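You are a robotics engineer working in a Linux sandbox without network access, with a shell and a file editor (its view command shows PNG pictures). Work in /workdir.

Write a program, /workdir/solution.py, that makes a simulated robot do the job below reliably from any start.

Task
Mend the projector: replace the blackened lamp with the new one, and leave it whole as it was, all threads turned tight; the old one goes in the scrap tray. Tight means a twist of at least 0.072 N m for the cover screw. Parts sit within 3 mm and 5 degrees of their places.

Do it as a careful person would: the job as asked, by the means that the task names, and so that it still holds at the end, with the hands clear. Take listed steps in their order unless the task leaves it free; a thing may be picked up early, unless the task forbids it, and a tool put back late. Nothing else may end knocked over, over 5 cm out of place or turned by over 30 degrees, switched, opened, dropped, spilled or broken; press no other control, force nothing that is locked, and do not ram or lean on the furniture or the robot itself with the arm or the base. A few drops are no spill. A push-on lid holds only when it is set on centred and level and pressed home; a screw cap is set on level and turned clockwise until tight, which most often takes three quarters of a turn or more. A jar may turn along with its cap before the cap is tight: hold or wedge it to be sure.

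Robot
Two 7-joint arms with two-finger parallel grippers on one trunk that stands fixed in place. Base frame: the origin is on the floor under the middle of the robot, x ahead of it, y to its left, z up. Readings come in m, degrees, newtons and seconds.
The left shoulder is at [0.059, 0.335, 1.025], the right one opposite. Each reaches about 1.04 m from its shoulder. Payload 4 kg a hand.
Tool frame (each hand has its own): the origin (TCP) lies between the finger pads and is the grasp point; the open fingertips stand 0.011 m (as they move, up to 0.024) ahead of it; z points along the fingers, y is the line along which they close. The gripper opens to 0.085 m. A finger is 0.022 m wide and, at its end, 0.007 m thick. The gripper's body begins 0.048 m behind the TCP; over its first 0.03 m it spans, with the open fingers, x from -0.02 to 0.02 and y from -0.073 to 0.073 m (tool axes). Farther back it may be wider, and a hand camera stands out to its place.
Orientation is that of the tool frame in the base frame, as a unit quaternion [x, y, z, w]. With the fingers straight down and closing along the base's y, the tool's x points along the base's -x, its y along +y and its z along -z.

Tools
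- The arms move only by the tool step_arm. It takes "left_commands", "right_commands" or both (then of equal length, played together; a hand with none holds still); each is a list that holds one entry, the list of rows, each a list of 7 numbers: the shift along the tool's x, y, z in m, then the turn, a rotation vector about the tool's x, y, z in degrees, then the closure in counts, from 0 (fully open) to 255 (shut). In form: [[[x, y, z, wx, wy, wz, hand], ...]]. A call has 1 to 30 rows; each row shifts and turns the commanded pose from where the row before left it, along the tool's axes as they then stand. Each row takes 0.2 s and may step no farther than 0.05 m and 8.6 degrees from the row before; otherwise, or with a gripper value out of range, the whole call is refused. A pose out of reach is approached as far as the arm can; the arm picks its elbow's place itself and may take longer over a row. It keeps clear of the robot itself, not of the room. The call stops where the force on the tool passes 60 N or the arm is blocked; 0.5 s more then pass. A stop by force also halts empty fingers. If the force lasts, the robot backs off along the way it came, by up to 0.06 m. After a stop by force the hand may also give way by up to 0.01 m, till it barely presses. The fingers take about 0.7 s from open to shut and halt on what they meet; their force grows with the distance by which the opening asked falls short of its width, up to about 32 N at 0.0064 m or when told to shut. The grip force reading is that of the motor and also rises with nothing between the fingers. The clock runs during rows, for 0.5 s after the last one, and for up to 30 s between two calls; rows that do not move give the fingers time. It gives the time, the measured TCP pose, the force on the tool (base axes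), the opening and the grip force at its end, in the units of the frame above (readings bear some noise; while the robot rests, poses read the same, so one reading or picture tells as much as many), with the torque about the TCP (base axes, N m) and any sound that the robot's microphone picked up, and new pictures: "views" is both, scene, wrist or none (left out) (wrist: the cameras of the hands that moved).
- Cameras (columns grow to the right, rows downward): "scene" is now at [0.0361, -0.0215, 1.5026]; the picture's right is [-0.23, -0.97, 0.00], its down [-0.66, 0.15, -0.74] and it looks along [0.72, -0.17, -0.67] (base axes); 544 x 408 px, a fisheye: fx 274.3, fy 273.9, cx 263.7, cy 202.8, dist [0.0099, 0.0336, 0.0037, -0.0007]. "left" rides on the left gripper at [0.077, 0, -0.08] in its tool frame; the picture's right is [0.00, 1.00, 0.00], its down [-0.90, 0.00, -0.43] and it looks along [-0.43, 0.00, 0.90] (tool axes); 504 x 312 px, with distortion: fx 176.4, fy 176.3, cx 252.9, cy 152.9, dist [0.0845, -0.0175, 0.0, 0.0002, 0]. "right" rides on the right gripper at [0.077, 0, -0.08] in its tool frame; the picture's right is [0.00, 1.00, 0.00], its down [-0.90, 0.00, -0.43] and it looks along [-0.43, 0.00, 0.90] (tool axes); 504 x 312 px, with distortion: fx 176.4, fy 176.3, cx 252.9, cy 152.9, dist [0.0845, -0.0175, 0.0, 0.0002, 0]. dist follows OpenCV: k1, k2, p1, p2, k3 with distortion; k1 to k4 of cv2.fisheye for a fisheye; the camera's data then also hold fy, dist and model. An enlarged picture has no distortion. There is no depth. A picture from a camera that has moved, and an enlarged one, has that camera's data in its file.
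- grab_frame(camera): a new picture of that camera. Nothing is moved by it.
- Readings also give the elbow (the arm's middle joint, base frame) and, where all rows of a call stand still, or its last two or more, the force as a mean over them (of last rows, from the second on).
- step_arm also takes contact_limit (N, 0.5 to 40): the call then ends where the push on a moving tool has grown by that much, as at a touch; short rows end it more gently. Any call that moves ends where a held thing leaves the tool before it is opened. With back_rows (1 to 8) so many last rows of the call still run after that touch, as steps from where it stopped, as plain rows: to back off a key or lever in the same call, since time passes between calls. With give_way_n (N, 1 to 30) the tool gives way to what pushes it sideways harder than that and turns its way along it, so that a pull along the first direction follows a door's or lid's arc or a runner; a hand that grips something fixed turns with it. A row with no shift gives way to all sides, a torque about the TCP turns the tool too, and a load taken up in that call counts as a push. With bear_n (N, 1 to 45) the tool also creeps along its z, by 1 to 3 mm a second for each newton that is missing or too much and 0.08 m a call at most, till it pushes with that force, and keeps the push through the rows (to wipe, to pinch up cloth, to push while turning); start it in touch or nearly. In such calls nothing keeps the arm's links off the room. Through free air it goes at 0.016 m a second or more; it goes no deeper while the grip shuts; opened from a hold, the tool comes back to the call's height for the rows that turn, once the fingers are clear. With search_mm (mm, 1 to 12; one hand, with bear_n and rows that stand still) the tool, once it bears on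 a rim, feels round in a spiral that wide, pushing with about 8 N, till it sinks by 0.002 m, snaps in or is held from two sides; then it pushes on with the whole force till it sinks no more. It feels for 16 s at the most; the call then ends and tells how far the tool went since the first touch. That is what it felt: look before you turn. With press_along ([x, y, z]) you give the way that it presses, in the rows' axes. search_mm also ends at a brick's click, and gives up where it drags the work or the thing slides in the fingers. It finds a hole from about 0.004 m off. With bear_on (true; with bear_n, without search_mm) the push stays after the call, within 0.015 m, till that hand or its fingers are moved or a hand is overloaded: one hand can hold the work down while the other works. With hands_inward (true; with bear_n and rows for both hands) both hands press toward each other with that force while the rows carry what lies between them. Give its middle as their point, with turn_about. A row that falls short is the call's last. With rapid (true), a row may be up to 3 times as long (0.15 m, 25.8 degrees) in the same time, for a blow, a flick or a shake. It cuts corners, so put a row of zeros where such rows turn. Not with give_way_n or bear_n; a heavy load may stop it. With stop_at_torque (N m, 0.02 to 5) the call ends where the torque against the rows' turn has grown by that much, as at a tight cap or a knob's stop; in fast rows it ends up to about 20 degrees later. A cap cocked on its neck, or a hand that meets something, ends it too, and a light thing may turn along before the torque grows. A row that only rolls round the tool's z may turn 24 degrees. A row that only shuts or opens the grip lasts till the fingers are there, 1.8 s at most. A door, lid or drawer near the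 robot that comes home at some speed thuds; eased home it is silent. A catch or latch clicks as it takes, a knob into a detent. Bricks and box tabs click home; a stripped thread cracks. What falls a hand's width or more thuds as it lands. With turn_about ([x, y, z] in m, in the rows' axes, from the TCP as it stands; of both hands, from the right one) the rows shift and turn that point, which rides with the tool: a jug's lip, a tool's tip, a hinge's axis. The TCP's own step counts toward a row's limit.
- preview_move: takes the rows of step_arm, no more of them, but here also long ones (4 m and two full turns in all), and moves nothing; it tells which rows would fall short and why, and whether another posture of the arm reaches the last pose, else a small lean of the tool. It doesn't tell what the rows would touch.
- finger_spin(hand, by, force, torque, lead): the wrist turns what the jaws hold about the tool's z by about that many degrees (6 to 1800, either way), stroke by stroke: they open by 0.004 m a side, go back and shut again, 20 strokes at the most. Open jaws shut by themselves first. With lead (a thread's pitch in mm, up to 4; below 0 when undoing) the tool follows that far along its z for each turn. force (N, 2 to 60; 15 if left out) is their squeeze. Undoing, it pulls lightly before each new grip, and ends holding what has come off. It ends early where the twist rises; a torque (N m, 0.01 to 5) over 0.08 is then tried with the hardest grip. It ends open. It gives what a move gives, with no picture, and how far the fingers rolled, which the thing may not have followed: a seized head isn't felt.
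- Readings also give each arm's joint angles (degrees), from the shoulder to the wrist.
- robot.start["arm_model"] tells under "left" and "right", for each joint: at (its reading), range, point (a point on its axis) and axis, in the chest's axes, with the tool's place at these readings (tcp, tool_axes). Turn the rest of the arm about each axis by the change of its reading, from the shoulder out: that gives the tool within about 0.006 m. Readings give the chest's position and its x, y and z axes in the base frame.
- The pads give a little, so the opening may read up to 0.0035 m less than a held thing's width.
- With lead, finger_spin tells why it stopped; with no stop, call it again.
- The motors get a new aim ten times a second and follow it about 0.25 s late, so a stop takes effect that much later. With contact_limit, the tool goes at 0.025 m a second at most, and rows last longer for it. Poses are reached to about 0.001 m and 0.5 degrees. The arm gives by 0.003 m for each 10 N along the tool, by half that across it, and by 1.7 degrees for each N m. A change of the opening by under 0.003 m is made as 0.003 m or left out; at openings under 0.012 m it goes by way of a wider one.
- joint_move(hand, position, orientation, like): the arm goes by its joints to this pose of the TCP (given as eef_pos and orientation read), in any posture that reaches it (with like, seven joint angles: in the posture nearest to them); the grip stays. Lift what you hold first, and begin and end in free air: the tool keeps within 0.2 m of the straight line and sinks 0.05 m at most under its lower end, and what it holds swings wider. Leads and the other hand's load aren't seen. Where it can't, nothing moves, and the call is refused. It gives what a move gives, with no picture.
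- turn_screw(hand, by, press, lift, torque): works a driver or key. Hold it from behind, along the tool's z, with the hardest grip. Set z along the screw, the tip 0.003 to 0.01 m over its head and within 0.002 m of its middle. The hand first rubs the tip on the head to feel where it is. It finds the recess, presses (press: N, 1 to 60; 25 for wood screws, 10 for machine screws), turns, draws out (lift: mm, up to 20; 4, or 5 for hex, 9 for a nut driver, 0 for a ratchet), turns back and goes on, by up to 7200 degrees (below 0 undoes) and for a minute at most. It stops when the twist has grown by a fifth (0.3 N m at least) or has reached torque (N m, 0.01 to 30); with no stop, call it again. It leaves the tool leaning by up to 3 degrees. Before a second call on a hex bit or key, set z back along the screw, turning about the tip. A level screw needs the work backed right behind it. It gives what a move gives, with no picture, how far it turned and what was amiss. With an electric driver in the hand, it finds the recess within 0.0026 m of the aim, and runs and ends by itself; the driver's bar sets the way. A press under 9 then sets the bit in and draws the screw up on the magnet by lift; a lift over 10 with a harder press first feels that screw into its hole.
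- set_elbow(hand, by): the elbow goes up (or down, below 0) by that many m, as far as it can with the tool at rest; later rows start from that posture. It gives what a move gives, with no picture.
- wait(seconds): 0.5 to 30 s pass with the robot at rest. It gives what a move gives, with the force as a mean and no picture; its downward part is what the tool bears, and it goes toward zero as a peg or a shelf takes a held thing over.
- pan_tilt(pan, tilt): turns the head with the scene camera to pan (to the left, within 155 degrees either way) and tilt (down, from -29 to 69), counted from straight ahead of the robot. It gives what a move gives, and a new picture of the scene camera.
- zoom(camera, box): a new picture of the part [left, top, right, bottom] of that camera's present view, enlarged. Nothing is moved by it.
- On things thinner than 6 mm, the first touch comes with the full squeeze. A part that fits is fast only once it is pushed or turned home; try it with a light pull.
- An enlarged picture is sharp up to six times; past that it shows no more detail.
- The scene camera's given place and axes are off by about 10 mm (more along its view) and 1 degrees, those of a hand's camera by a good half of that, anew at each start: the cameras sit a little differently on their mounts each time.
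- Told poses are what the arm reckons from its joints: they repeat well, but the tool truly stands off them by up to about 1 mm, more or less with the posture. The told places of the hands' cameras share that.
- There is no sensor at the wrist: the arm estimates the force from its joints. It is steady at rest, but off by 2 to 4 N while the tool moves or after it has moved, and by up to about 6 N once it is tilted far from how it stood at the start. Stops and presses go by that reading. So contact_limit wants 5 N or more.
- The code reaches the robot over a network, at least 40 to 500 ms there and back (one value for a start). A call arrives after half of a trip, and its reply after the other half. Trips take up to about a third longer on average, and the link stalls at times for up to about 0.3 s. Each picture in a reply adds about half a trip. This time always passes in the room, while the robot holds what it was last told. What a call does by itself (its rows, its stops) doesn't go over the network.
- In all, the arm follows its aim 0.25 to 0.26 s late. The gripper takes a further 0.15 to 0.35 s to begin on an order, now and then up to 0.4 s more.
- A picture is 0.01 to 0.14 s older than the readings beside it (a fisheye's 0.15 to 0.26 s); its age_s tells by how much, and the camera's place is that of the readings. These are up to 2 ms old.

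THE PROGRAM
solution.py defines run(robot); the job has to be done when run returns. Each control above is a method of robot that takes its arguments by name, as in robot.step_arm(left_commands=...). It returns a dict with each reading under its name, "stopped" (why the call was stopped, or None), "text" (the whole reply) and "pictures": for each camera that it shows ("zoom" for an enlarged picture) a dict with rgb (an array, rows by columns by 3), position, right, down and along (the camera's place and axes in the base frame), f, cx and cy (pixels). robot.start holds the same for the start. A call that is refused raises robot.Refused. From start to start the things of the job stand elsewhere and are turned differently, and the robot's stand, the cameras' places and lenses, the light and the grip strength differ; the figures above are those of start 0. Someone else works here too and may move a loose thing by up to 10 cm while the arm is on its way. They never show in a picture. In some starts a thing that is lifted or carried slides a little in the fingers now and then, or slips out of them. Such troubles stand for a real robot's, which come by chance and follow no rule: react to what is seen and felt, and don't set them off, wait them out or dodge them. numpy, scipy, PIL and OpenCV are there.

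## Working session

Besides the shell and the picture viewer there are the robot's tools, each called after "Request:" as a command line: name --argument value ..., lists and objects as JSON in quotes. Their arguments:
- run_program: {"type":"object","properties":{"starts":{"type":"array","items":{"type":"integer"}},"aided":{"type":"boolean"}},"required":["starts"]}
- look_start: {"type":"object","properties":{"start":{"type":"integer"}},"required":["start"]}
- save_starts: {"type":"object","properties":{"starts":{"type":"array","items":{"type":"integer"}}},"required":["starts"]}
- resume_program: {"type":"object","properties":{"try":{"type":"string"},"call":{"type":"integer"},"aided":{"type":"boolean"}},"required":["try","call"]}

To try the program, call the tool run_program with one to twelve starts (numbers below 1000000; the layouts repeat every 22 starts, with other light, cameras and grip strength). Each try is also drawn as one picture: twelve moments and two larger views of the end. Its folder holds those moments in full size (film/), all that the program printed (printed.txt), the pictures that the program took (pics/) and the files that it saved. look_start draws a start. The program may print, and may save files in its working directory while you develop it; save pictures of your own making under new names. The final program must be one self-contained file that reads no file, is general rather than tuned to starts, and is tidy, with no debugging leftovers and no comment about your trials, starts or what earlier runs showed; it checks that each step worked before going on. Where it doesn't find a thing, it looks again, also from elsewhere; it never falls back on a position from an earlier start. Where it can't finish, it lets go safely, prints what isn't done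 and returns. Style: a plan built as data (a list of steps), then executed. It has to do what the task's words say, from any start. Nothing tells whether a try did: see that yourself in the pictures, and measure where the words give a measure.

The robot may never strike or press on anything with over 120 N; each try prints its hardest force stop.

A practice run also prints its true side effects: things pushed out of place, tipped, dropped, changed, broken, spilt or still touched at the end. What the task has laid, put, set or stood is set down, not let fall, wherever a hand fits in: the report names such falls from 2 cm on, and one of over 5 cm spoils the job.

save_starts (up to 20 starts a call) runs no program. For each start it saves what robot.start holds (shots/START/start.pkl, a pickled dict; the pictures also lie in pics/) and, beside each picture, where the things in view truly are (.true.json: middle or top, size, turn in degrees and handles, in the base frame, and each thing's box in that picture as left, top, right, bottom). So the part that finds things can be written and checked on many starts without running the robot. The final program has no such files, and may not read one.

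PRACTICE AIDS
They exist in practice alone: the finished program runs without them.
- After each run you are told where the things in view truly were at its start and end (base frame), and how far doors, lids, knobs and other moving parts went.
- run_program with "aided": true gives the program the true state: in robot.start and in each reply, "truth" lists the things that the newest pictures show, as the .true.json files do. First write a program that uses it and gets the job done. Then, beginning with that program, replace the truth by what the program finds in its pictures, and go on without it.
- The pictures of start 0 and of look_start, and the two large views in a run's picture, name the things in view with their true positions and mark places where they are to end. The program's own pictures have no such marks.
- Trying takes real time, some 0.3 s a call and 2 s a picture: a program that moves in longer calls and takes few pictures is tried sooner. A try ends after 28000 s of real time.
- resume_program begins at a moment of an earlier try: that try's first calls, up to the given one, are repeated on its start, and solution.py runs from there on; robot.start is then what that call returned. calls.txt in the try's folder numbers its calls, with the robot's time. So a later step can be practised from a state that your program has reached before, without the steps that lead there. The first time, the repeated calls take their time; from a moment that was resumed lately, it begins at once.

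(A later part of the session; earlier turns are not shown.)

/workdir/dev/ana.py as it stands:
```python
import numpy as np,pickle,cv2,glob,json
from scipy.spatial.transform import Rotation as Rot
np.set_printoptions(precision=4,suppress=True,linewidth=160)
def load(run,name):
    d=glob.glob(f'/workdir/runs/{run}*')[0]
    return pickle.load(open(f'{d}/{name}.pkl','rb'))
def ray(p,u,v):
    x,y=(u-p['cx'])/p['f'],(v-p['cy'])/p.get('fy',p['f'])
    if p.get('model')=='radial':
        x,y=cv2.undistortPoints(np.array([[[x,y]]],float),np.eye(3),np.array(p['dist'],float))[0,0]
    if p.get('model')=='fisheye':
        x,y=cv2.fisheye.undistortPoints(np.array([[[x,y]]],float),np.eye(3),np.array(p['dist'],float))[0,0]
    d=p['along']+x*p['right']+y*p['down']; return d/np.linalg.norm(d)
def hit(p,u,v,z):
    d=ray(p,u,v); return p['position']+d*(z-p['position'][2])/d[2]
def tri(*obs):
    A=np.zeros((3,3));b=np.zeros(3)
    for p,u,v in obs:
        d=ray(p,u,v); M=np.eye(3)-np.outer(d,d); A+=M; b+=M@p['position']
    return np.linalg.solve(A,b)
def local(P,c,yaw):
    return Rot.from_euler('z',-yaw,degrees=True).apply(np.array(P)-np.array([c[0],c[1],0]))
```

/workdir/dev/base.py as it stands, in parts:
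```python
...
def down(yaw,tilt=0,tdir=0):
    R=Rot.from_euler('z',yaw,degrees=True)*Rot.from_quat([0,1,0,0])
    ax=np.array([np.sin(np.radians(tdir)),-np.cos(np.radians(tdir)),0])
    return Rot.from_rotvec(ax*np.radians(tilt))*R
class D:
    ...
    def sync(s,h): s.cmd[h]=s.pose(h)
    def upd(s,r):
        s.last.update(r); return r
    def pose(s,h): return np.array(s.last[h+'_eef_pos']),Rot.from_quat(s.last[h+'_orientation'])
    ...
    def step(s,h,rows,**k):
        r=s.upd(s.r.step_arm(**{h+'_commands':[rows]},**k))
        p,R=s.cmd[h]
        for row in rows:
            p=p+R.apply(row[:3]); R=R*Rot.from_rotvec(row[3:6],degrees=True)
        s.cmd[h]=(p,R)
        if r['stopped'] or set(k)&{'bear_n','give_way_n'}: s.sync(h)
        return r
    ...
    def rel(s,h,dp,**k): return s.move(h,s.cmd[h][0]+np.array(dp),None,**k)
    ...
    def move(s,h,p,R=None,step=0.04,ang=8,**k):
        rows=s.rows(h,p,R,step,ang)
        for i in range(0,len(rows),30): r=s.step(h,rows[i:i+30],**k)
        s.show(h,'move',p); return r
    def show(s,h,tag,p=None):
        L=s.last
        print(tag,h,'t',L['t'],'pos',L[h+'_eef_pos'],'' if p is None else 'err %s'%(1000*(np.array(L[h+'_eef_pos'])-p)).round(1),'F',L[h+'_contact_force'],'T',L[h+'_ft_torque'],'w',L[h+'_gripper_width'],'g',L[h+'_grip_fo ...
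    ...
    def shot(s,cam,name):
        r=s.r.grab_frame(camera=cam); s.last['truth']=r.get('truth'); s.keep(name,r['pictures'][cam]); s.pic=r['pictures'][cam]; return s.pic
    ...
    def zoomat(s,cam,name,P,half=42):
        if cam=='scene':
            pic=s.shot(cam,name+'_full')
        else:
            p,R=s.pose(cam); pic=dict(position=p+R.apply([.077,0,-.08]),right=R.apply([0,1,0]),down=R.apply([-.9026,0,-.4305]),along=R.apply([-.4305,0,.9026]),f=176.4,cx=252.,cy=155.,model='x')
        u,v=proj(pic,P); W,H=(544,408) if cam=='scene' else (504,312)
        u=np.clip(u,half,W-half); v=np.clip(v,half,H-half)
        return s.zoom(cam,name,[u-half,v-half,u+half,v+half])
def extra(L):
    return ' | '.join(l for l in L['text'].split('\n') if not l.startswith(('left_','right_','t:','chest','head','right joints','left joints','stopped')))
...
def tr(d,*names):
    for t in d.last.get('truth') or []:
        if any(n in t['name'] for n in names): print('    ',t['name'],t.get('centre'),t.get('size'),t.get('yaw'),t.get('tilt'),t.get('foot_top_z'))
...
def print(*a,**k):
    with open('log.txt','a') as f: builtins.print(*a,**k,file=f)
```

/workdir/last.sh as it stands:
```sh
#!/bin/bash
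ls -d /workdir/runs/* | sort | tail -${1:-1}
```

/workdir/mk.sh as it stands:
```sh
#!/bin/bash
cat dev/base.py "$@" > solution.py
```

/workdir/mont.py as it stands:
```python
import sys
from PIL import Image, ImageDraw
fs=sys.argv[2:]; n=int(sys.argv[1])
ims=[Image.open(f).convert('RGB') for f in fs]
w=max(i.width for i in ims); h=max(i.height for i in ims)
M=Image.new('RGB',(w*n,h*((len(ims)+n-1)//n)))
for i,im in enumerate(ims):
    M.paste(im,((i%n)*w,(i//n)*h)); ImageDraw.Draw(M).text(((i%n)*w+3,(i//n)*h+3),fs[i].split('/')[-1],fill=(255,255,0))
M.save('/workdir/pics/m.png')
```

```bash
cd /workdir && R=$(./last.sh) && cut -c1-230 $R/log.txt && python3 mont.py 3 $R/a[1-6].png
```

```text
grip 255 right t 2.3 pos [0.4329, -0.1542, 1.1032]  F [0.0, 0.0, -0.1] T [0.0, 0.01, 0.0] w 0.0 g 25.3 j7 146.5  
jm right t 15.7 pos [0.6699, -0.1641, 0.8645] err [-0.4 -0.1  0. ] F [0.2, 2.8, 0.2] T [-0.35, 0.01, 0.01] w 0.0 g 24.7 j7 -100.4  
[13.9, 53.0, -2.9, 56.4, 2.5, 70.7, -100.4]
move right t 17.0 pos [0.6528, -0.2211, 0.8003] err [0.6 0.1 0.3] F [0.5, 2.6, 0.6] T [-0.25, 0.07, -0.12] w 0.0 g 25.6 j7 -96.6  
move right t 24.8 pos [0.6526, -0.221, 0.7765] err [ 0.4  0.2 11.5] F [-1.9, 2.8, 1.9] T [-0.32, -0.25, -0.03] w 0.0 g 24.8 j7 -96.7 STOP stopped in row 5 (right hand): the force on the tool changed by as much as was asked; the  
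wait right t 26.0 pos [0.6527, -0.221, 0.7765]  F [-1.6, 2.8, 1.6] T [-0.32, -0.25, -0.02] w 0.0 g 25.0 j7 -96.7  
move right t 27.1 pos [0.6524, -0.2208, 0.8162] err [-0.2  0.2 -0.3] F [-0.8, 2.8, -0.8] T [-0.3, -0.14, -0.03] w 0.0 g 25.1 j7 -96.3  
move right t 28.1 pos [0.6266, -0.2234, 0.8003] err [0.3 0.5 0.3] F [-0.4, 4.5, -0.3] T [-0.49, -0.1, 0.0] w 0.0 g 25.3 j7 -96.7  
move right t 36.5 pos [0.6263, -0.2238, 0.7714] err [-0.   0.1  6.4] F [0.5, 3.4, 0.2] T [-0.41, 0.12, 0.03] w 0.0 g 24.9 j7 -96.6 STOP stopped in row 5 (right hand): the force on the tool changed by as much as was asked; the  
wait right t 37.7 pos [0.6265, -0.2238, 0.7714]  F [0.4, 3.5, 0.3] T [-0.41, 0.11, 0.02] w 0.0 g 23.7 j7 -96.6  
move right t 38.9 pos [0.6259, -0.2239, 0.8115] err [-0.4 -0.1  0.1] F [0.5, 4.0, -0.8] T [-0.51, 0.08, -0.1] w 0.0 g 25.3 j7 -96.3  
move right t 40.2 pos [0.6699, -0.1646, 0.8646] err [-0.4 -0.6  0.1] F [-2.0, 1.6, -0.7] T [-0.26, -0.34, 0.1] w 0.0 g 24.8 j7 -99.9  
grip 100 right t 41.9 pos [0.6697, -0.1645, 0.8645]  F [-2.2, 1.5, -0.6] T [-0.22, -0.39, 0.11] w 0.0517 g 0.0 j7 -99.9  
move right t 43.0 pos [0.6687, -0.1497, 0.8232] err [ 0.  -1.1  0.7] F [0.2, 3.9, 0.4] T [-0.49, -0.01, -0.06] w 0.0517 g 0.0 j7 -109.7  
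move right t 44.7 pos [0.6698, -0.16, 0.7826] err [ 0.  -0.9 -0.3] F [-1.6, 4.2, 2.7] T [-0.46, -0.24, 0.01] w 0.0517 g 0.0 j7 -109.8  
grip 255 right t 46.8 pos [0.6699, -0.1597, 0.783]  F [-1.5, 4.4, 2.7] T [-0.48, -0.24, 0.01] w 0.036 g 31.8 j7 -109.8  
move right t 48.7 pos [0.6699, -0.1593, 0.8131] err [ 0.1 -0.2  0.2] F [-0.5, 3.5, -0.9] T [-0.45, -0.1, -0.07] w 0.036 g 31.9 j7 -109.0  
move right t 50.7 pos [0.6692, -0.1892, 1.0119] err [-0.6 -0.1 -1. ] F [-0.2, 2.1, -0.8] T [-0.21, 0.04, 0.04] w 0.036 g 31.4 j7 -100.9  
     stubby screwdriver [0.672, -0.22, 0.995] [0.095, 0.036, 0.033] -85.0 0 [0.978, 1.011]
[21.7, 50.8, 5.9, 35.5, 10.1, 96.9, -100.9]
move right t 52.9 pos [0.6696, -0.1892, 1.0128] err [-0.2 -0.1 -0.1] F [-1.0, 3.0, -1.8] T [-0.33, -0.27, 0.02] w 0.036 g 31.2 j7 -89.5  
[0.2, 47.2, -8.2, 44.6, -14.0, 88.5, -89.5] [0.3681, -0.334, 1.3111]
move right t 54.5 pos [0.6695, -0.1888, 1.0124] err [-0.3  0.3 -0.5] F [-1.1, 3.0, -1.5] T [-0.18, -0.36, -0.03] w 0.036 g 31.3 j7 -78.6  
[-13.7, 52.4, -18.2, 49.2, -30.4, 86.9, -78.6] [0.381, -0.4141, 1.2829]
move right t 56.0 pos [0.6697, -0.1892, 1.0127] err [-0.1 -0.1 -0.2] F [0.0, 0.9, -3.8] T [0.54, -0.01, 0.15] w 0.036 g 31.2 j7 -68.2  
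[-24.6, 65.7, -30.4, 51.3, -44.6, 89.6, -68.2] [0.4049, -0.4949, 1.2009]
     stubby screwdriver [0.668, -0.172, 0.982] [0.095, 0.036, 0.033] -174.0 90 [0.934, 1.03]
move right t 58.0 pos [0.6596, -0.0577, 0.9958] err [ 0.4 -0.9 -1.2] F [-0.9, 0.6, -4.2] T [0.65, -0.28, 0.02] w 0.036 g 31.2 j7 -40.2  
[-19.5, 50.1, -30.3, 95.1, -82.7, 47.6, -40.2] [0.3601, -0.4431, 1.2969]
move right t 60.0 pos [0.6521, -0.0522, 0.9964] err [ 0.2 -0.1 -0.6] F [0.5, 0.4, -2.7] T [0.32, -0.1, 0.11] w 0.036 g 31.4 j7 -2.7  
[-6.8, 39.9, -23.8, 117.5, -142.4, 46.4, -2.7] [0.3261, -0.368, 1.349]
move right t 62.6 pos [0.647, -0.0449, 0.9969] err [-0.2 -0.1 -0.1] F [-1.8, 0.1, -2.1] T [0.28, -0.16, 0.05] w 0.036 g 31.4 j7 -37.3  
[66.2, 44.8, 51.6, 124.8, -174.2, 51.9, -37.3] [0.188, -0.0588, 1.32]
move right t 64.1 pos [0.646, -0.0377, 0.9964] err [ 0.   0.3 -0.6] F [-1.9, -2.5, -1.5] T [0.33, -0.09, 0.52] w 0.036 g 31.3 j7 -70.4  
[90.2, 66.4, 77.9, 115.1, -176.5, 18.9, -70.4] [0.0689, 0.058, 1.188]
move right t 65.5 pos [0.6468, -0.0311, 0.9961] err [-0.4  0.1 -0.9] F [-0.8, -0.2, 0.2] T [0.06, 0.27, 0.33] w 0.036 g 31.5 j7 -87.5  
[91.2, 71.4, 77.8, 95.3, -169.5, -19.9, -87.5] [0.0621, 0.071, 1.153]
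move right t 68.3 pos [0.6516, -0.0516, 0.9965] err [-0.3  0.5 -0.5] F [1.2, -1.8, -1.9] T [0.3, -0.08, 0.57] w 0.036 g 32.0 j7 -57.7  
[53.2, 58.2, 70.0, 119.6, -140.9, 90.5, -57.7] [0.284, -0.0472, 1.2419]
     stubby screwdriver [0.665, -0.039, 0.966] [0.095, 0.036, 0.033] 121.0 90 [0.918, 1.014]
move left t 73.3 pos [0.5788, 0.2124, 1.0174] err [-41.2  12.4  17.4] F [1.5, 1.0, 1.2] T [-0.12, 0.28, -0.14] w 0.0853 g 0.0 j7 175.4  left hand out of reach, approached as far as the arm can: row 10 (row 10: joint 6, 7 at its en
```

View /workdir/pics/m.png

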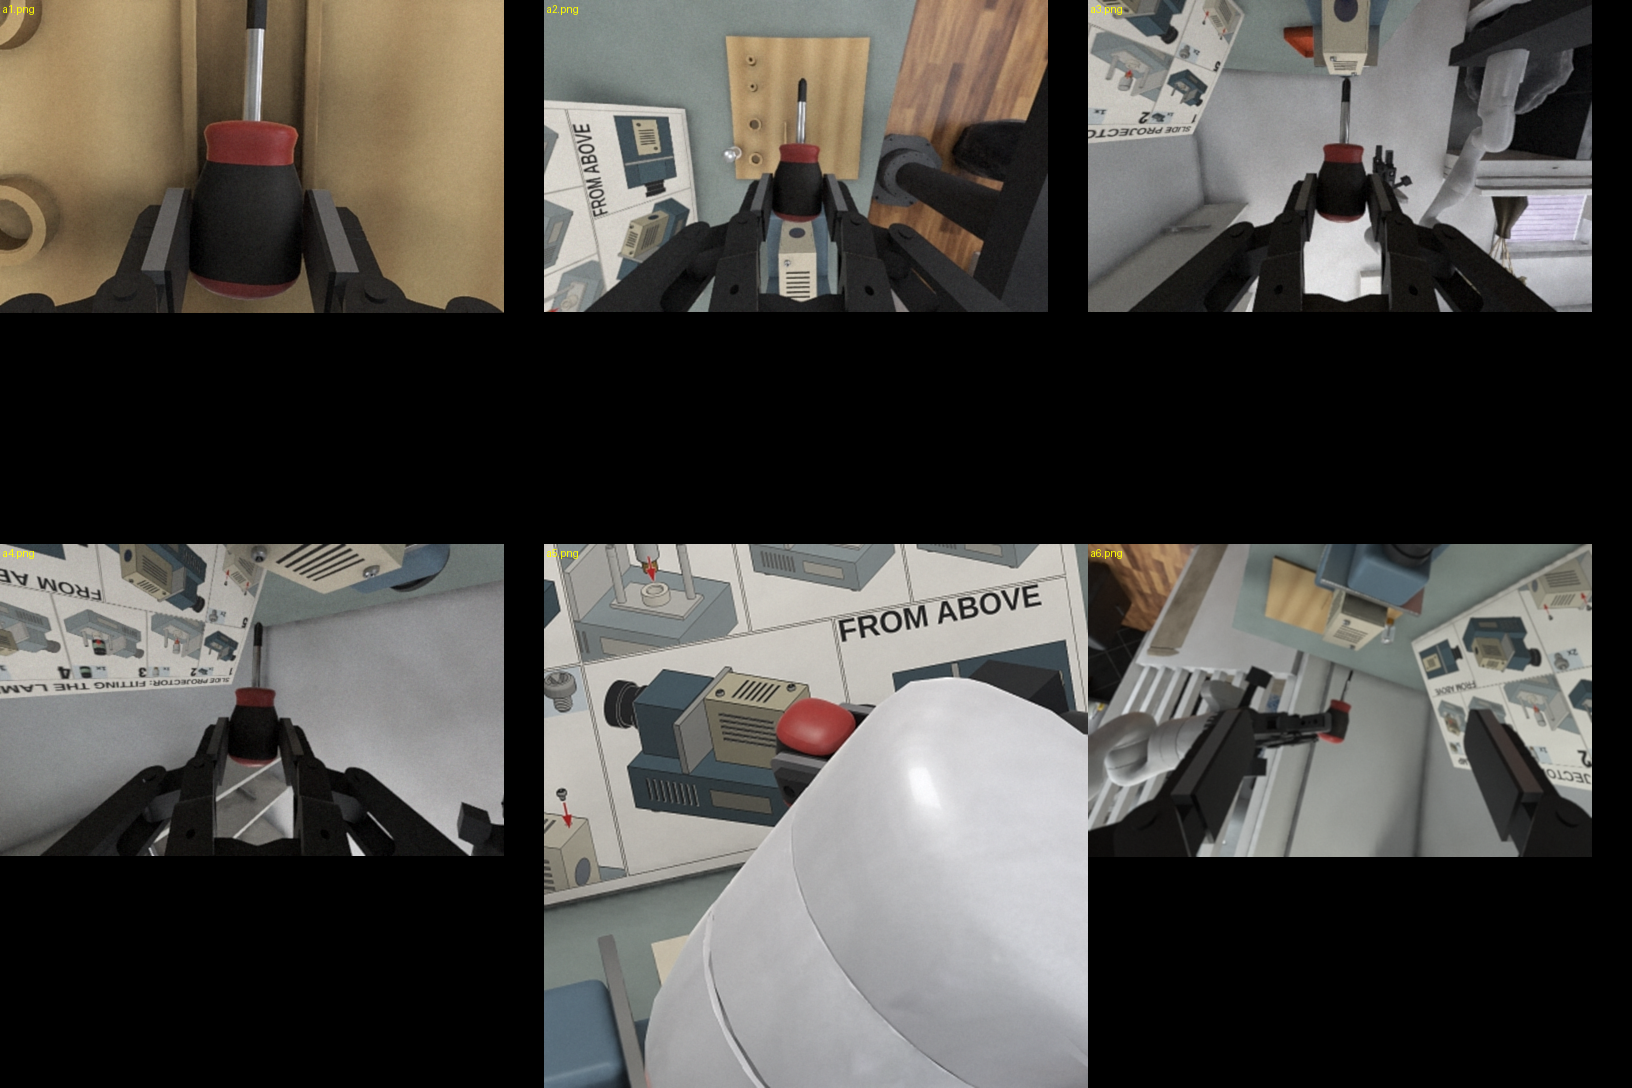

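```bash
cd /workdir && R=$(./last.sh) && cut -c1-110 $R/calls.txt | sed -n 18,27p; python3 - <<'EOF'
import re
s=open('/workdir/dev/base.py').read()
s=s.replace("""        for row in rows:
            p=p+R.apply(row[:3]); R=R*Rot.from_rotvec(row[3:6],degrees=True)
""","""        a=np.array(k.get('turn_about',[0,0,0.])); p=p+R.apply(a)
        for row in rows:
            p=p+R.apply(row[:3]); R=R*Rot.from_rotvec(row[3:6],degrees=True)
        p=p-R.apply(a)
""")
open('/workdir/dev/base.py','w').write(s)
EOF
cat > dev/h2.py <<'EOF'
TIP=np.array([0.0710,0,0.0380])
def jm(d,h,p,R,like):
    d.upd(d.r.joint_move(hand=h,position=list(map(float,p)),orientation=list(map(float,R.as_quat())),like=list(map(float,like)))); d.sync(h); d.show(h,'jm',p); print(d.last[h+'_joint angles'])
def tipto(d,h,P,yaw,**k):
    R=down(yaw,75,yaw); return d.move(h,np.array(P)-R.apply(TIP),R,**k)
def swing(d,h,deg,per=4,**k):
    n=int(np.ceil(abs(deg)/per)); w=d.cmd[h][1].inv().apply([0,0,deg/n])
    return d.step(h,[[0,0,0,*map(float,w),d.grip[h]]]*n,turn_about=list(map(float,TIP)),**k)
def st(d,h,S,tag=''):
    d.shot(h,'f'); p,R=d.pose(h); z=R.apply([0,0,1]); L=d.last
    o=[(t['centre'],t['yaw'],t['tilt']) for t in L['truth'] if (t['name']=='cover screw' and np.hypot(*(np.array(t['centre'])-S)[:2])<0.01) or 'stubby' in t['name'] or t['name']=='projector']
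    print(tag,L['t'],'hd %.1f'%np.degrees(np.arctan2(z[1],z[0])),(1000*(p+R.apply(TIP)-S)).round(1),L[h+'_contact_force'],L[h+'_ft_torque'],L[h+'_gripper_width'],o,L['stopped'] and L['stopped'][:60] or '',extra(L)[:100])
EOF
cat > dev/e16.py <<'EOF'
def run(robot):
    d=D(robot); h='right'; d.grip[h]=255
    S=np.array([0.666,-0.038,0.887])
    tipto(d,h,S+[0,0,0.03],55); tipto(d,h,S+[0,0,0.004],55,step=0.01); st(d,h,S); d.zoomat(h,'a0',S,26)
    tipto(d,h,S+[0,0,-0.008],55,step=0.001,contact_limit=5); st(d,h,S); d.zoomat(h,'a1',S,26)
    d.rel(h,[0,0,-0.003]); st(d,h,S); d.zoomat(h,'a2',S,26)
    for i in range(9):
        swing(d,h,8); st(d,h,S)
        if i%3==2: d.zoomat(h,'a%d'%(3+i//3),S,26)
    print(d.last[h+'_joint angles'])
EOF
./mk.sh dev/h2.py dev/e16.py
```

```text
18 47.0 s zoom
19 48.7 s step_arm
20 50.7 s step_arm
21 50.9 s grab_frame
22 52.9 s step_arm
23 54.5 s step_arm
24 56.0 s step_arm
25 56.2 s grab_frame
26 58.0 s step_arm
27 60.0 s step_arm
```

Request:
resume_program --try "020_start0" --call 26 --aided true

```text
start 0: the program ran to its end; ended at 83 s after 31 calls; force stops 0; side effects: pj driver is still touched; picture: runs/021_start0/film.png
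truly, at the start (base frame, m): projector middle [0.638, 0.055, 0.81], turned -82.0 degrees; lamp middle [0.787, -0.163, 0.776], turned 168.0 degrees; lamp cover middle [0.646, -0.004, 0.843], turned -82.0 degrees; cover screw middle [0.666, -0.038, 0.882], turned -82.0 degrees; cover screw middle [0.626, 0.03, 0.882], turned -82.0 degrees; scrap tray top [0.707, 0.282, 0.744], turned -72.0 degrees; scrap tray middle [0.707, 0.282, 0.752], turned -72.0 degrees; stubby screwdriver middle [0.673, -0.19, 0.764], turned -84.0 degrees; projector board middle [0.675, -0.25, 0.75], turned -84.0 degrees
truly, at the end (base frame, m): projector middle [0.638, 0.055, 0.81], turned -82.0 degrees; lamp middle [0.788, -0.163, 0.776], turned 168.0 degrees; lamp cover middle [0.646, -0.004, 0.843], turned -82.0 degrees; cover screw middle [0.666, -0.037, 0.882], turned -82.0 degrees; cover screw middle [0.626, 0.03, 0.882], turned -82.0 degrees; scrap tray top [0.707, 0.282, 0.744], turned -72.0 degrees; stubby screwdriver middle [0.665, -0.039, 0.931], turned 170.0 degrees; projector board middle [0.675, -0.25, 0.75], turned -84.0 degrees; projector leaflet middle [0.964, -0.013, 0.873], turned -83.0 degrees; scrap tray middle [0.707, 0.282, 0.752], turned -72.0 degrees
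```

```bash
cd /workdir && R=$(./last.sh) && cut -c1-260 $R/log.txt && python3 mont.py 3 $R/a[0-6].png
```

```text
move right t 59.6 pos [0.6551, -0.0525, 0.9954] err [-0.4  0.5 -0. ] F [-1.2, 0.1, -2.6] T [0.29, -0.18, 0.07] w 0.036 g 31.2 j7 -13.2  
move right t 60.9 pos [0.6548, -0.052, 0.9694] err [-0.7  1.  -0. ] F [-0.9, -0.1, -2.9] T [0.42, -0.28, 0.09] w 0.036 g 31.4 j7 -8.9  
 60.9 hd 55.1 [-0.7  0.6  3.9] [-0.9, -0.1, -2.9] [0.42, -0.28, 0.09] 0.036 [([0.638, 0.055, 0.81], -82.0, 0), ([0.666, -0.038, 0.882], -82.0, 0), ([0.665, -0.037, 0.94], 162.0, 90)]  
move right t 65.0 pos [0.6554, -0.052, 0.961] err [-0.1  1.   3.6] F [-1.6, 0.7, -0.7] T [0.3, -0.19, 0.03] w 0.036 g 31.8 j7 -7.6 STOP stopped in row 12 (right hand): the force on the tool changed by as much as was asked; the 
 65.0 hd 55.1 [ 0.1  0.7 -4.4] [-1.6, 0.7, -0.7] [0.3, -0.19, 0.03] 0.036 [([0.638, 0.055, 0.81], -82.0, 0), ([0.666, -0.038, 0.882], -82.0, 0), ([0.666, -0.037, 0.931], 154.0, 90)] stopped in row 12 (right hand): the force on the tool change 
move right t 66.8 pos [0.6553, -0.052, 0.9609] err [-0.1  0.   2.9] F [-2.7, -0.3, 2.9] T [0.32, -0.15, 0.06] w 0.036 g 31.8 j7 -7.4  
 66.8 hd 55.1 [ 0.1  0.8 -4.5] [-2.7, -0.3, 2.9] [0.32, -0.15, 0.06] 0.036 [([0.638, 0.055, 0.81], -82.0, 0), ([0.666, -0.038, 0.882], -82.0, 0), ([0.666, -0.037, 0.931], 135.0, 90)]  
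 68.8 hd 62.8 [-0.2  2.  -4.4] [-0.2, 2.0, 2.6] [0.56, -0.22, -0.02] 0.036 [([0.638, 0.055, 0.81], -82.0, 0), ([0.666, -0.038, 0.882], -82.0, 0), ([0.666, -0.036, 0.931], 121.0, 90)]  
 70.3 hd 70.9 [ 0.3  1.1 -4.5] [-3.5, -0.7, 2.4] [0.59, -0.3, -0.35] 0.036 [([0.638, 0.055, 0.81], -82.0, 0), ([0.666, -0.038, 0.882], -82.0, 0), ([0.666, -0.037, 0.931], 112.0, 90)]  
 71.9 hd 78.9 [ 0.5  0.6 -4.4] [-3.9, 0.4, 2.2] [0.78, -0.45, -0.36] 0.036 [([0.638, 0.055, 0.81], -82.0, 0), ([0.666, -0.038, 0.882], -82.0, 0), ([0.666, -0.037, 0.931], 153.0, 90)]  
 73.9 hd 86.7 [ 0.2  0.6 -4.4] [-2.9, 1.5, 2.8] [0.56, -0.44, -0.33] 0.036 [([0.638, 0.055, 0.81], -82.0, 0), ([0.666, -0.038, 0.882], -82.0, 0), ([0.666, -0.037, 0.931], 156.0, 90)]  
 75.4 hd 94.9 [ 0.   0.5 -4.6] [-0.4, 2.4, 2.8] [0.49, -0.19, 0.19] 0.036 [([0.638, 0.055, 0.81], -82.0, 0), ([0.666, -0.038, 0.882], -82.0, 0), ([0.666, -0.038, 0.931], 170.0, 90)]  
 77.0 hd 102.8 [ 0.3 -0.  -4.6] [-0.1, 1.8, 1.2] [0.63, 0.1, 0.39] 0.036 [([0.638, 0.055, 0.81], -82.0, 0), ([0.666, -0.038, 0.882], -82.0, 0), ([0.666, -0.038, 0.931], 158.0, 90)]  
 79.0 hd 110.8 [ 0.4 -0.1 -4.5] [1.0, 1.5, 1.3] [0.66, -0.09, 0.38] 0.036 [([0.638, 0.055, 0.81], -82.0, 0), ([0.666, -0.037, 0.882], -82.0, 0), ([0.666, -0.039, 0.931], 171.0, 90)]  
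 80.8 hd 113.8 [-0.2 -0.1 -4.5] [2.0, 2.4, 2.1] [0.64, -0.08, 0.44] 0.036 [([0.638, 0.055, 0.81], -82.0, 0), ([0.666, -0.037, 0.882], -82.0, 0), ([0.665, -0.039, 0.931], 135.0, 90)]  right hand out of reach, approached as far as the arm can: row 2 (row 2: join
 82.2 hd 114.1 [-0.3 -0.1 -4.4] [2.3, 1.0, 2.5] [0.61, -0.13, 0.32] 0.036 [([0.638, 0.055, 0.81], -82.0, 0), ([0.666, -0.037, 0.882], -82.0, 0), ([0.665, -0.039, 0.931], 165.0, 90)]  right hand out of reach, approached as far as the arm can: row 1 (row 1: join
[-0.1, 88.2, -23.5, 2.2, -49.8, 112.6, -82.6]
```

View /workdir/pics/m.png

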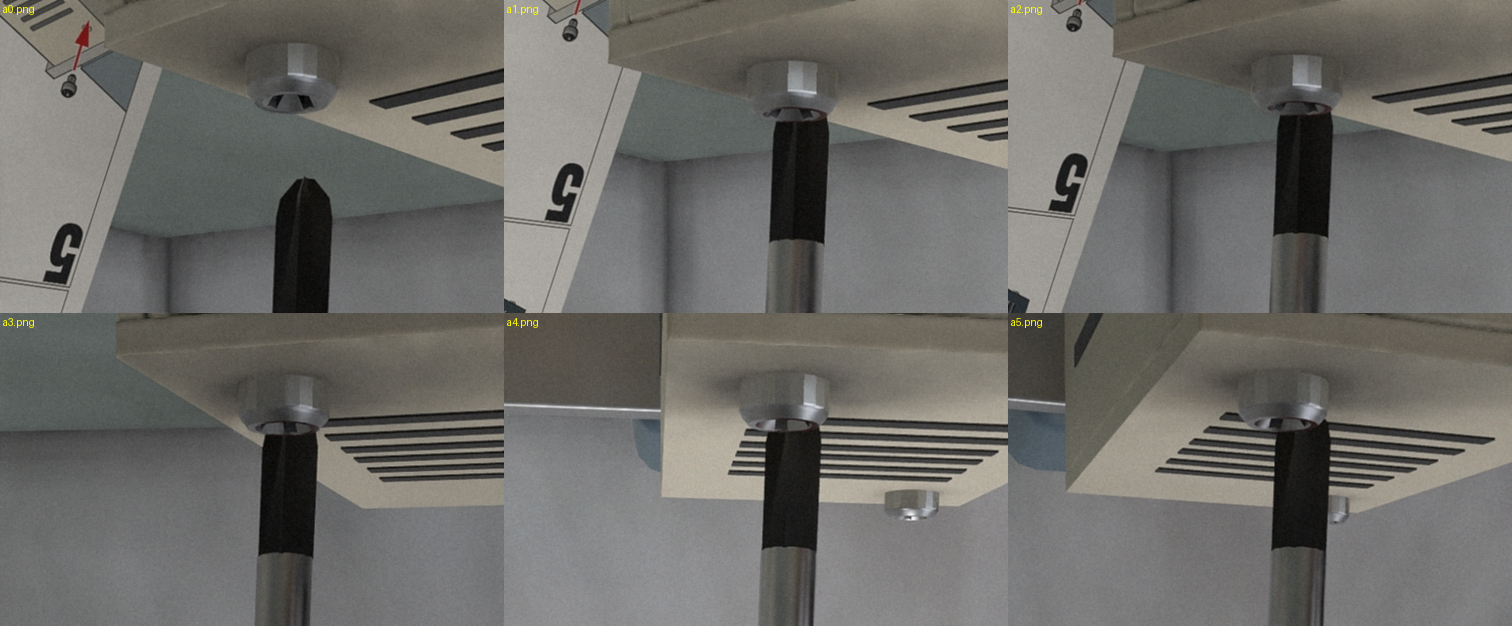

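```bash
cd /workdir && R=$(./last.sh) && python3 - <<EOF
from PIL import Image, ImageEnhance
import numpy as np
ims=[]
for n in ['a0','a1','a3','a4']:
    a=np.array(Image.open('$R/'+n+'.png')).astype(float)/255
    im=Image.fromarray((255*a**0.5).astype('uint8')).crop((220,30,350,230)).rotate(180).resize((390,600),Image.BICUBIC); ims.append(im)
M=Image.new('RGB',(1560,600))
for i,im in enumerate(ims): M.paste(im,(390*i,0))
M.save('pics/m.png')
EOF
```

```text
(no output)
```

View /workdir/pics/m.png

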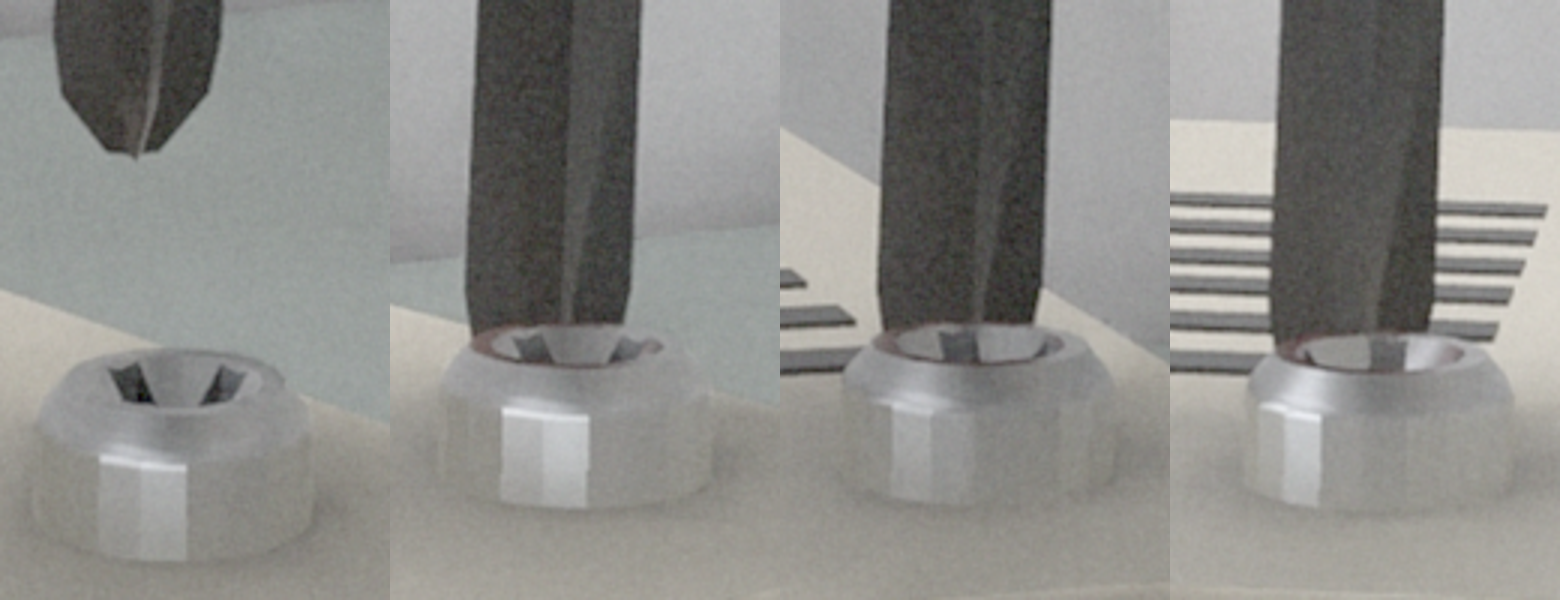

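```bash
cd /workdir && cat > dev/e17.py <<'EOF'
def run(robot):
    d=D(robot); h='right'; d.grip[h]=255
    S=np.array([0.666,-0.038,0.887])
    tipto(d,h,S+[-0.1,-0.05,0.13],90); st(d,h,S)
    P=S+[-0.1,-0.05,0.18]
    d.zoomat('scene','a0',P,30)
    d.zoomat(h,'a1',P,70)
    tipto(d,h,S+[-0.05,0.0,0.1],45); st(d,h,S)
    P=S+[-0.05,0.0,0.15]
    R=down(-45,50,-45); d.move('left',[0.5,0.25,1.15]); d.move('left',P+[-0.03,0.03,0.07]-R.apply([0,0,0.09]),R); print(d.last['left_joint angles'])
    d.shot('left','a2'); tr(d,'stubby'); d.zoomat('left','a3',P,60);  d.zoomat('left','a4',d.pose(h)[0]+d.pose(h)[1].apply([0.05,0,-0.08]),70)
EOF
./mk.sh dev/h2.py dev/e17.py
```

```text
(no output)
```

Request:
resume_program --try "020_start0" --call 26 --aided true

```text
start 0: the program ran to its end; ended at 70 s after 12 calls; force stops 0; side effects: pj driver is still touched; picture: runs/022_start0/film.png
truly, at the start (base frame, m): projector middle [0.638, 0.055, 0.81], turned -82.0 degrees; lamp middle [0.787, -0.163, 0.776], turned 168.0 degrees; lamp cover middle [0.646, -0.004, 0.843], turned -82.0 degrees; cover screw middle [0.666, -0.038, 0.882], turned -82.0 degrees; cover screw middle [0.626, 0.03, 0.882], turned -82.0 degrees; scrap tray top [0.707, 0.282, 0.744], turned -72.0 degrees; scrap tray middle [0.707, 0.282, 0.752], turned -72.0 degrees; stubby screwdriver middle [0.673, -0.19, 0.764], turned -84.0 degrees; projector board middle [0.675, -0.25, 0.75], turned -84.0 degrees
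truly, at the end (base frame, m): projector middle [0.638, 0.055, 0.81], turned -82.0 degrees; lamp middle [0.788, -0.163, 0.776], turned 168.0 degrees; lamp cover middle [0.646, -0.004, 0.843], turned -82.0 degrees; cover screw middle [0.666, -0.038, 0.882], turned -82.0 degrees; scrap tray top [0.707, 0.282, 0.744], turned -72.0 degrees; stubby screwdriver middle [0.616, -0.037, 1.035], turned 140.0 degrees; projector board middle [0.675, -0.25, 0.75], turned -84.0 degrees; projector leaflet middle [0.964, -0.013, 0.873], turned -83.0 degrees
```

```bash
cd /workdir && R=$(./last.sh) && cut -c1-260 $R/log.txt && python3 mont.py 3 $R/a[0-4].png
```

```text
move right t 59.7 pos [0.565, -0.1054, 1.0955] err [-1.   0.9  0.1] F [1.6, 1.5, -3.8] T [0.51, -0.04, 0.3] w 0.036 g 31.2 j7 -59.1  
 59.7 hd 89.7 [-100.6  -49.5  130. ] [1.6, 1.5, -3.8] [0.51, -0.04, 0.3] 0.036 [([0.638, 0.055, 0.81], -82.0, 0), ([0.666, -0.038, 0.882], -82.0, 0), ([0.565, -0.087, 1.065], -158.0, 90)]  
move right t 64.0 pos [0.6021, -0.0499, 1.0655] err [-0.9  1.1  0.1] F [-2.4, -1.6, -2.0] T [0.44, -0.31, 0.18] w 0.036 g 31.6 j7 -10.6  
 64.0 hd 44.9 [-50.7   0.7 100.1] [-2.4, -1.6, -2.0] [0.44, -0.31, 0.18] 0.036 [([0.638, 0.055, 0.81], -82.0, 0), ([0.666, -0.038, 0.882], -82.0, 0), ([0.616, -0.037, 1.035], 141.0, 90)]  
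move left t 65.8 pos [0.5001, 0.2501, 1.1501] err [0.1 0.1 0.1] F [0.9, -0.3, -0.9] T [-0.06, 0.09, -0.14] w 0.0853 g 0.1 j7 159.5  
move left t 68.6 pos [0.5377, 0.0409, 1.1651] err [0.5 0.1 0.2] F [0.2, 1.0, 0.1] T [-0.17, 0.06, -0.06] w 0.0853 g 0.1 j7 175.3  
[-42.2, 22.1, -85.8, 99.2, 25.9, 30.1, 175.3]
     stubby screwdriver [0.616, -0.037, 1.036] [0.095, 0.036, 0.033] 139.0 90 [0.988, 1.083]
```

View /workdir/pics/m.png

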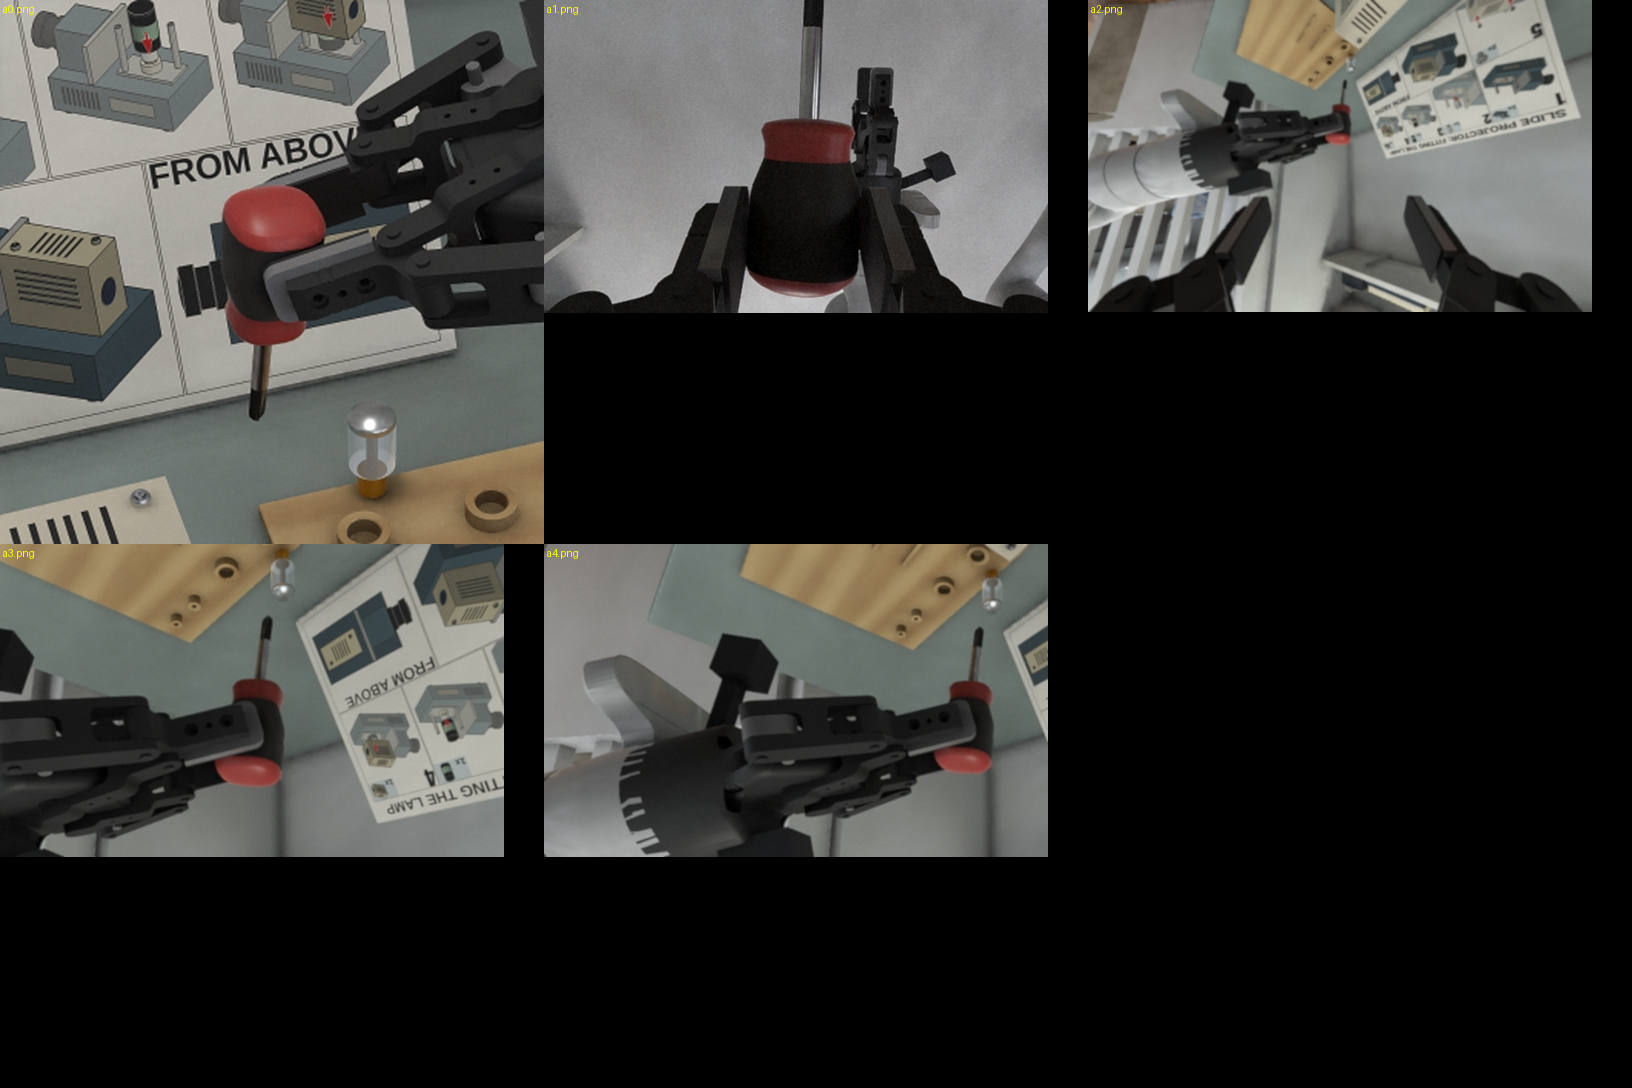

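```bash
cd /workdir && python3 - <<'EOF'
import sys; sys.path.insert(0,'dev')
from ana import *
from PIL import Image, ImageDraw
def proj(p,P):
    d=np.array(P)-p['position']; return p['f']*(d@p['right'])/(d@p['along'])+p['cx'],p['f']*(d@p['down'])/(d@p['along'])+p['cy']
out=[]
for n,box in (('a0',(200,160,360,440)),('a3',(190,50,330,260))):
    p,L=load('022',n); t=np.array(L['right_eef_pos']); R=Rot.from_quat(L['right_orientation'])
    T=t+R.apply([.071,0,.038]); k=3.5
    a=(p['rgb']/255.)**0.6
    im=Image.fromarray((a*255).astype('uint8')).crop(box).resize((int(k*(box[2]-box[0])),int(k*(box[3]-box[1]))),Image.BICUBIC); dr=ImageDraw.Draw(im)
    f=lambda P:tuple(k*(np.array(proj(p,P))+.5-box[:2]))
    dr.line([f(T),f(T+[0,0,.095])],fill=(0,255,0))
    hd=R.apply([0,0,1]); hd[2]=0; hd/=np.linalg.norm(hd); sd=np.cross([0,0,1],hd)
    for z in (.045,.095):
        dr.polygon([f(T+[0,0,z]+hd*a*.0165+sd*b*.018) for a,b in((1,1),(1,-1),(-1,-1),(-1,1))],outline=(0,255,0))
    out.append(im)
M=Image.new('RGB',(1100,980)); M.paste(out[0],(0,0)); M.paste(out[1],(570,0)); M.save('pics/m.png')
EOF
```

```text
(no output)
```

View /workdir/pics/m.png

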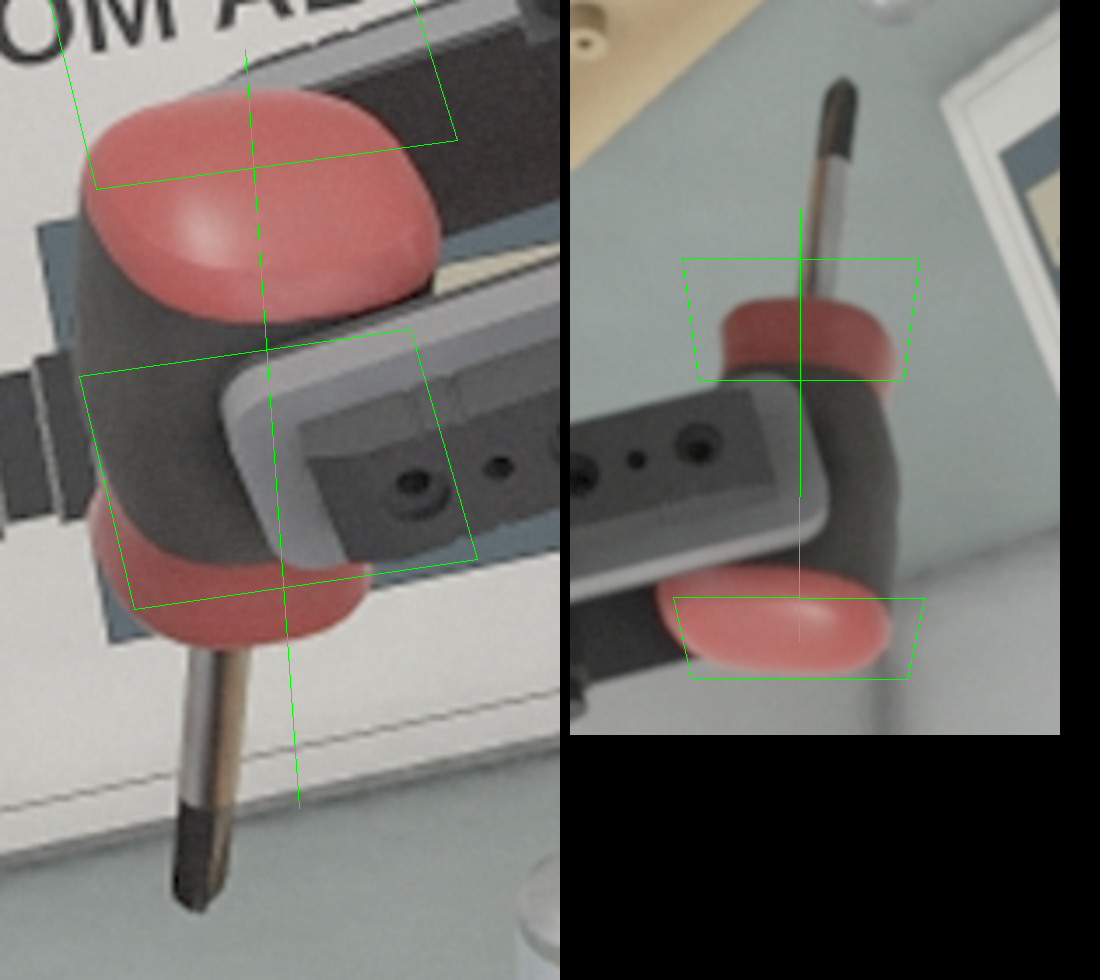

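```bash
cd /workdir && sed -i 's/TIP=np.array(\[0.0710,0,0.0380\])/TIP=np.array([0.0692,0,0.0448])/; s/down(yaw,75,yaw)/down(yaw,68,yaw)/' dev/h2.py && cat > dev/e16.py <<'EOF'
def run(robot):
    d=D(robot); h='right'; d.grip[h]=255
    S=np.array([0.666,-0.038,0.887])
    tipto(d,h,S+[0,0,0.03],48); tipto(d,h,S+[0,0,0.004],48,step=0.01); st(d,h,S); d.zoomat(h,'a0',S,26)
    tipto(d,h,S+[0,0,-0.008],48,step=0.001,contact_limit=5); st(d,h,S); d.zoomat(h,'a1',S,26)
    d.rel(h,[0,0,-0.005]); st(d,h,S); d.zoomat(h,'a2',S,26)
    for i in range(9):
        swing(d,h,7); st(d,h,S)
        if i%3==2: d.zoomat(h,'a%d'%(3+i//3),S,26)
    print(d.last[h+'_joint angles'])
EOF
./mk.sh dev/h2.py dev/e16.py
cat > big.py <<'EOF'
import sys
from PIL import Image
import numpy as np
fs=sys.argv[1:]
M=Image.new('RGB',(260*len(fs),400))
for i,f in enumerate(fs):
    a=np.array(Image.open(f)).astype(float)/255
    M.paste(Image.fromarray((255*a**0.5).astype('uint8')).crop((220,30,350,230)).rotate(180).resize((260,400),Image.BICUBIC),(260*i,0))
M.save('/workdir/pics/m.png')
EOF
```

```text
(no output)
```

Request:
resume_program --try "020_start0" --call 26 --aided true

```text
start 0: the program ran to its end; ended at 82 s after 31 calls; force stops 0; side effects: pj driver is still touched; picture: runs/023_start0/film.png
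truly, at the start (base frame, m): projector middle [0.638, 0.055, 0.81], turned -82.0 degrees; lamp middle [0.787, -0.163, 0.776], turned 168.0 degrees; lamp cover middle [0.646, -0.004, 0.843], turned -82.0 degrees; cover screw middle [0.666, -0.038, 0.882], turned -82.0 degrees; cover screw middle [0.626, 0.03, 0.882], turned -82.0 degrees; scrap tray top [0.707, 0.282, 0.744], turned -72.0 degrees; scrap tray middle [0.707, 0.282, 0.752], turned -72.0 degrees; stubby screwdriver middle [0.673, -0.19, 0.764], turned -84.0 degrees; projector board middle [0.675, -0.25, 0.75], turned -84.0 degrees
truly, at the end (base frame, m): projector middle [0.638, 0.055, 0.81], turned -82.0 degrees; lamp middle [0.788, -0.163, 0.776], turned 168.0 degrees; lamp cover middle [0.646, -0.004, 0.843], turned -82.0 degrees; cover screw middle [0.666, -0.037, 0.882], turned -64.0 degrees; cover screw middle [0.626, 0.03, 0.882], turned -82.0 degrees; scrap tray top [0.707, 0.282, 0.744], turned -72.0 degrees; stubby screwdriver middle [0.667, -0.041, 0.933], turned -64.0 degrees; projector board middle [0.675, -0.25, 0.75], turned -84.0 degrees; projector leaflet middle [0.964, -0.013, 0.873], turned -83.0 degrees; scrap tray middle [0.707, 0.282, 0.752], turned -72.0 degrees
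```

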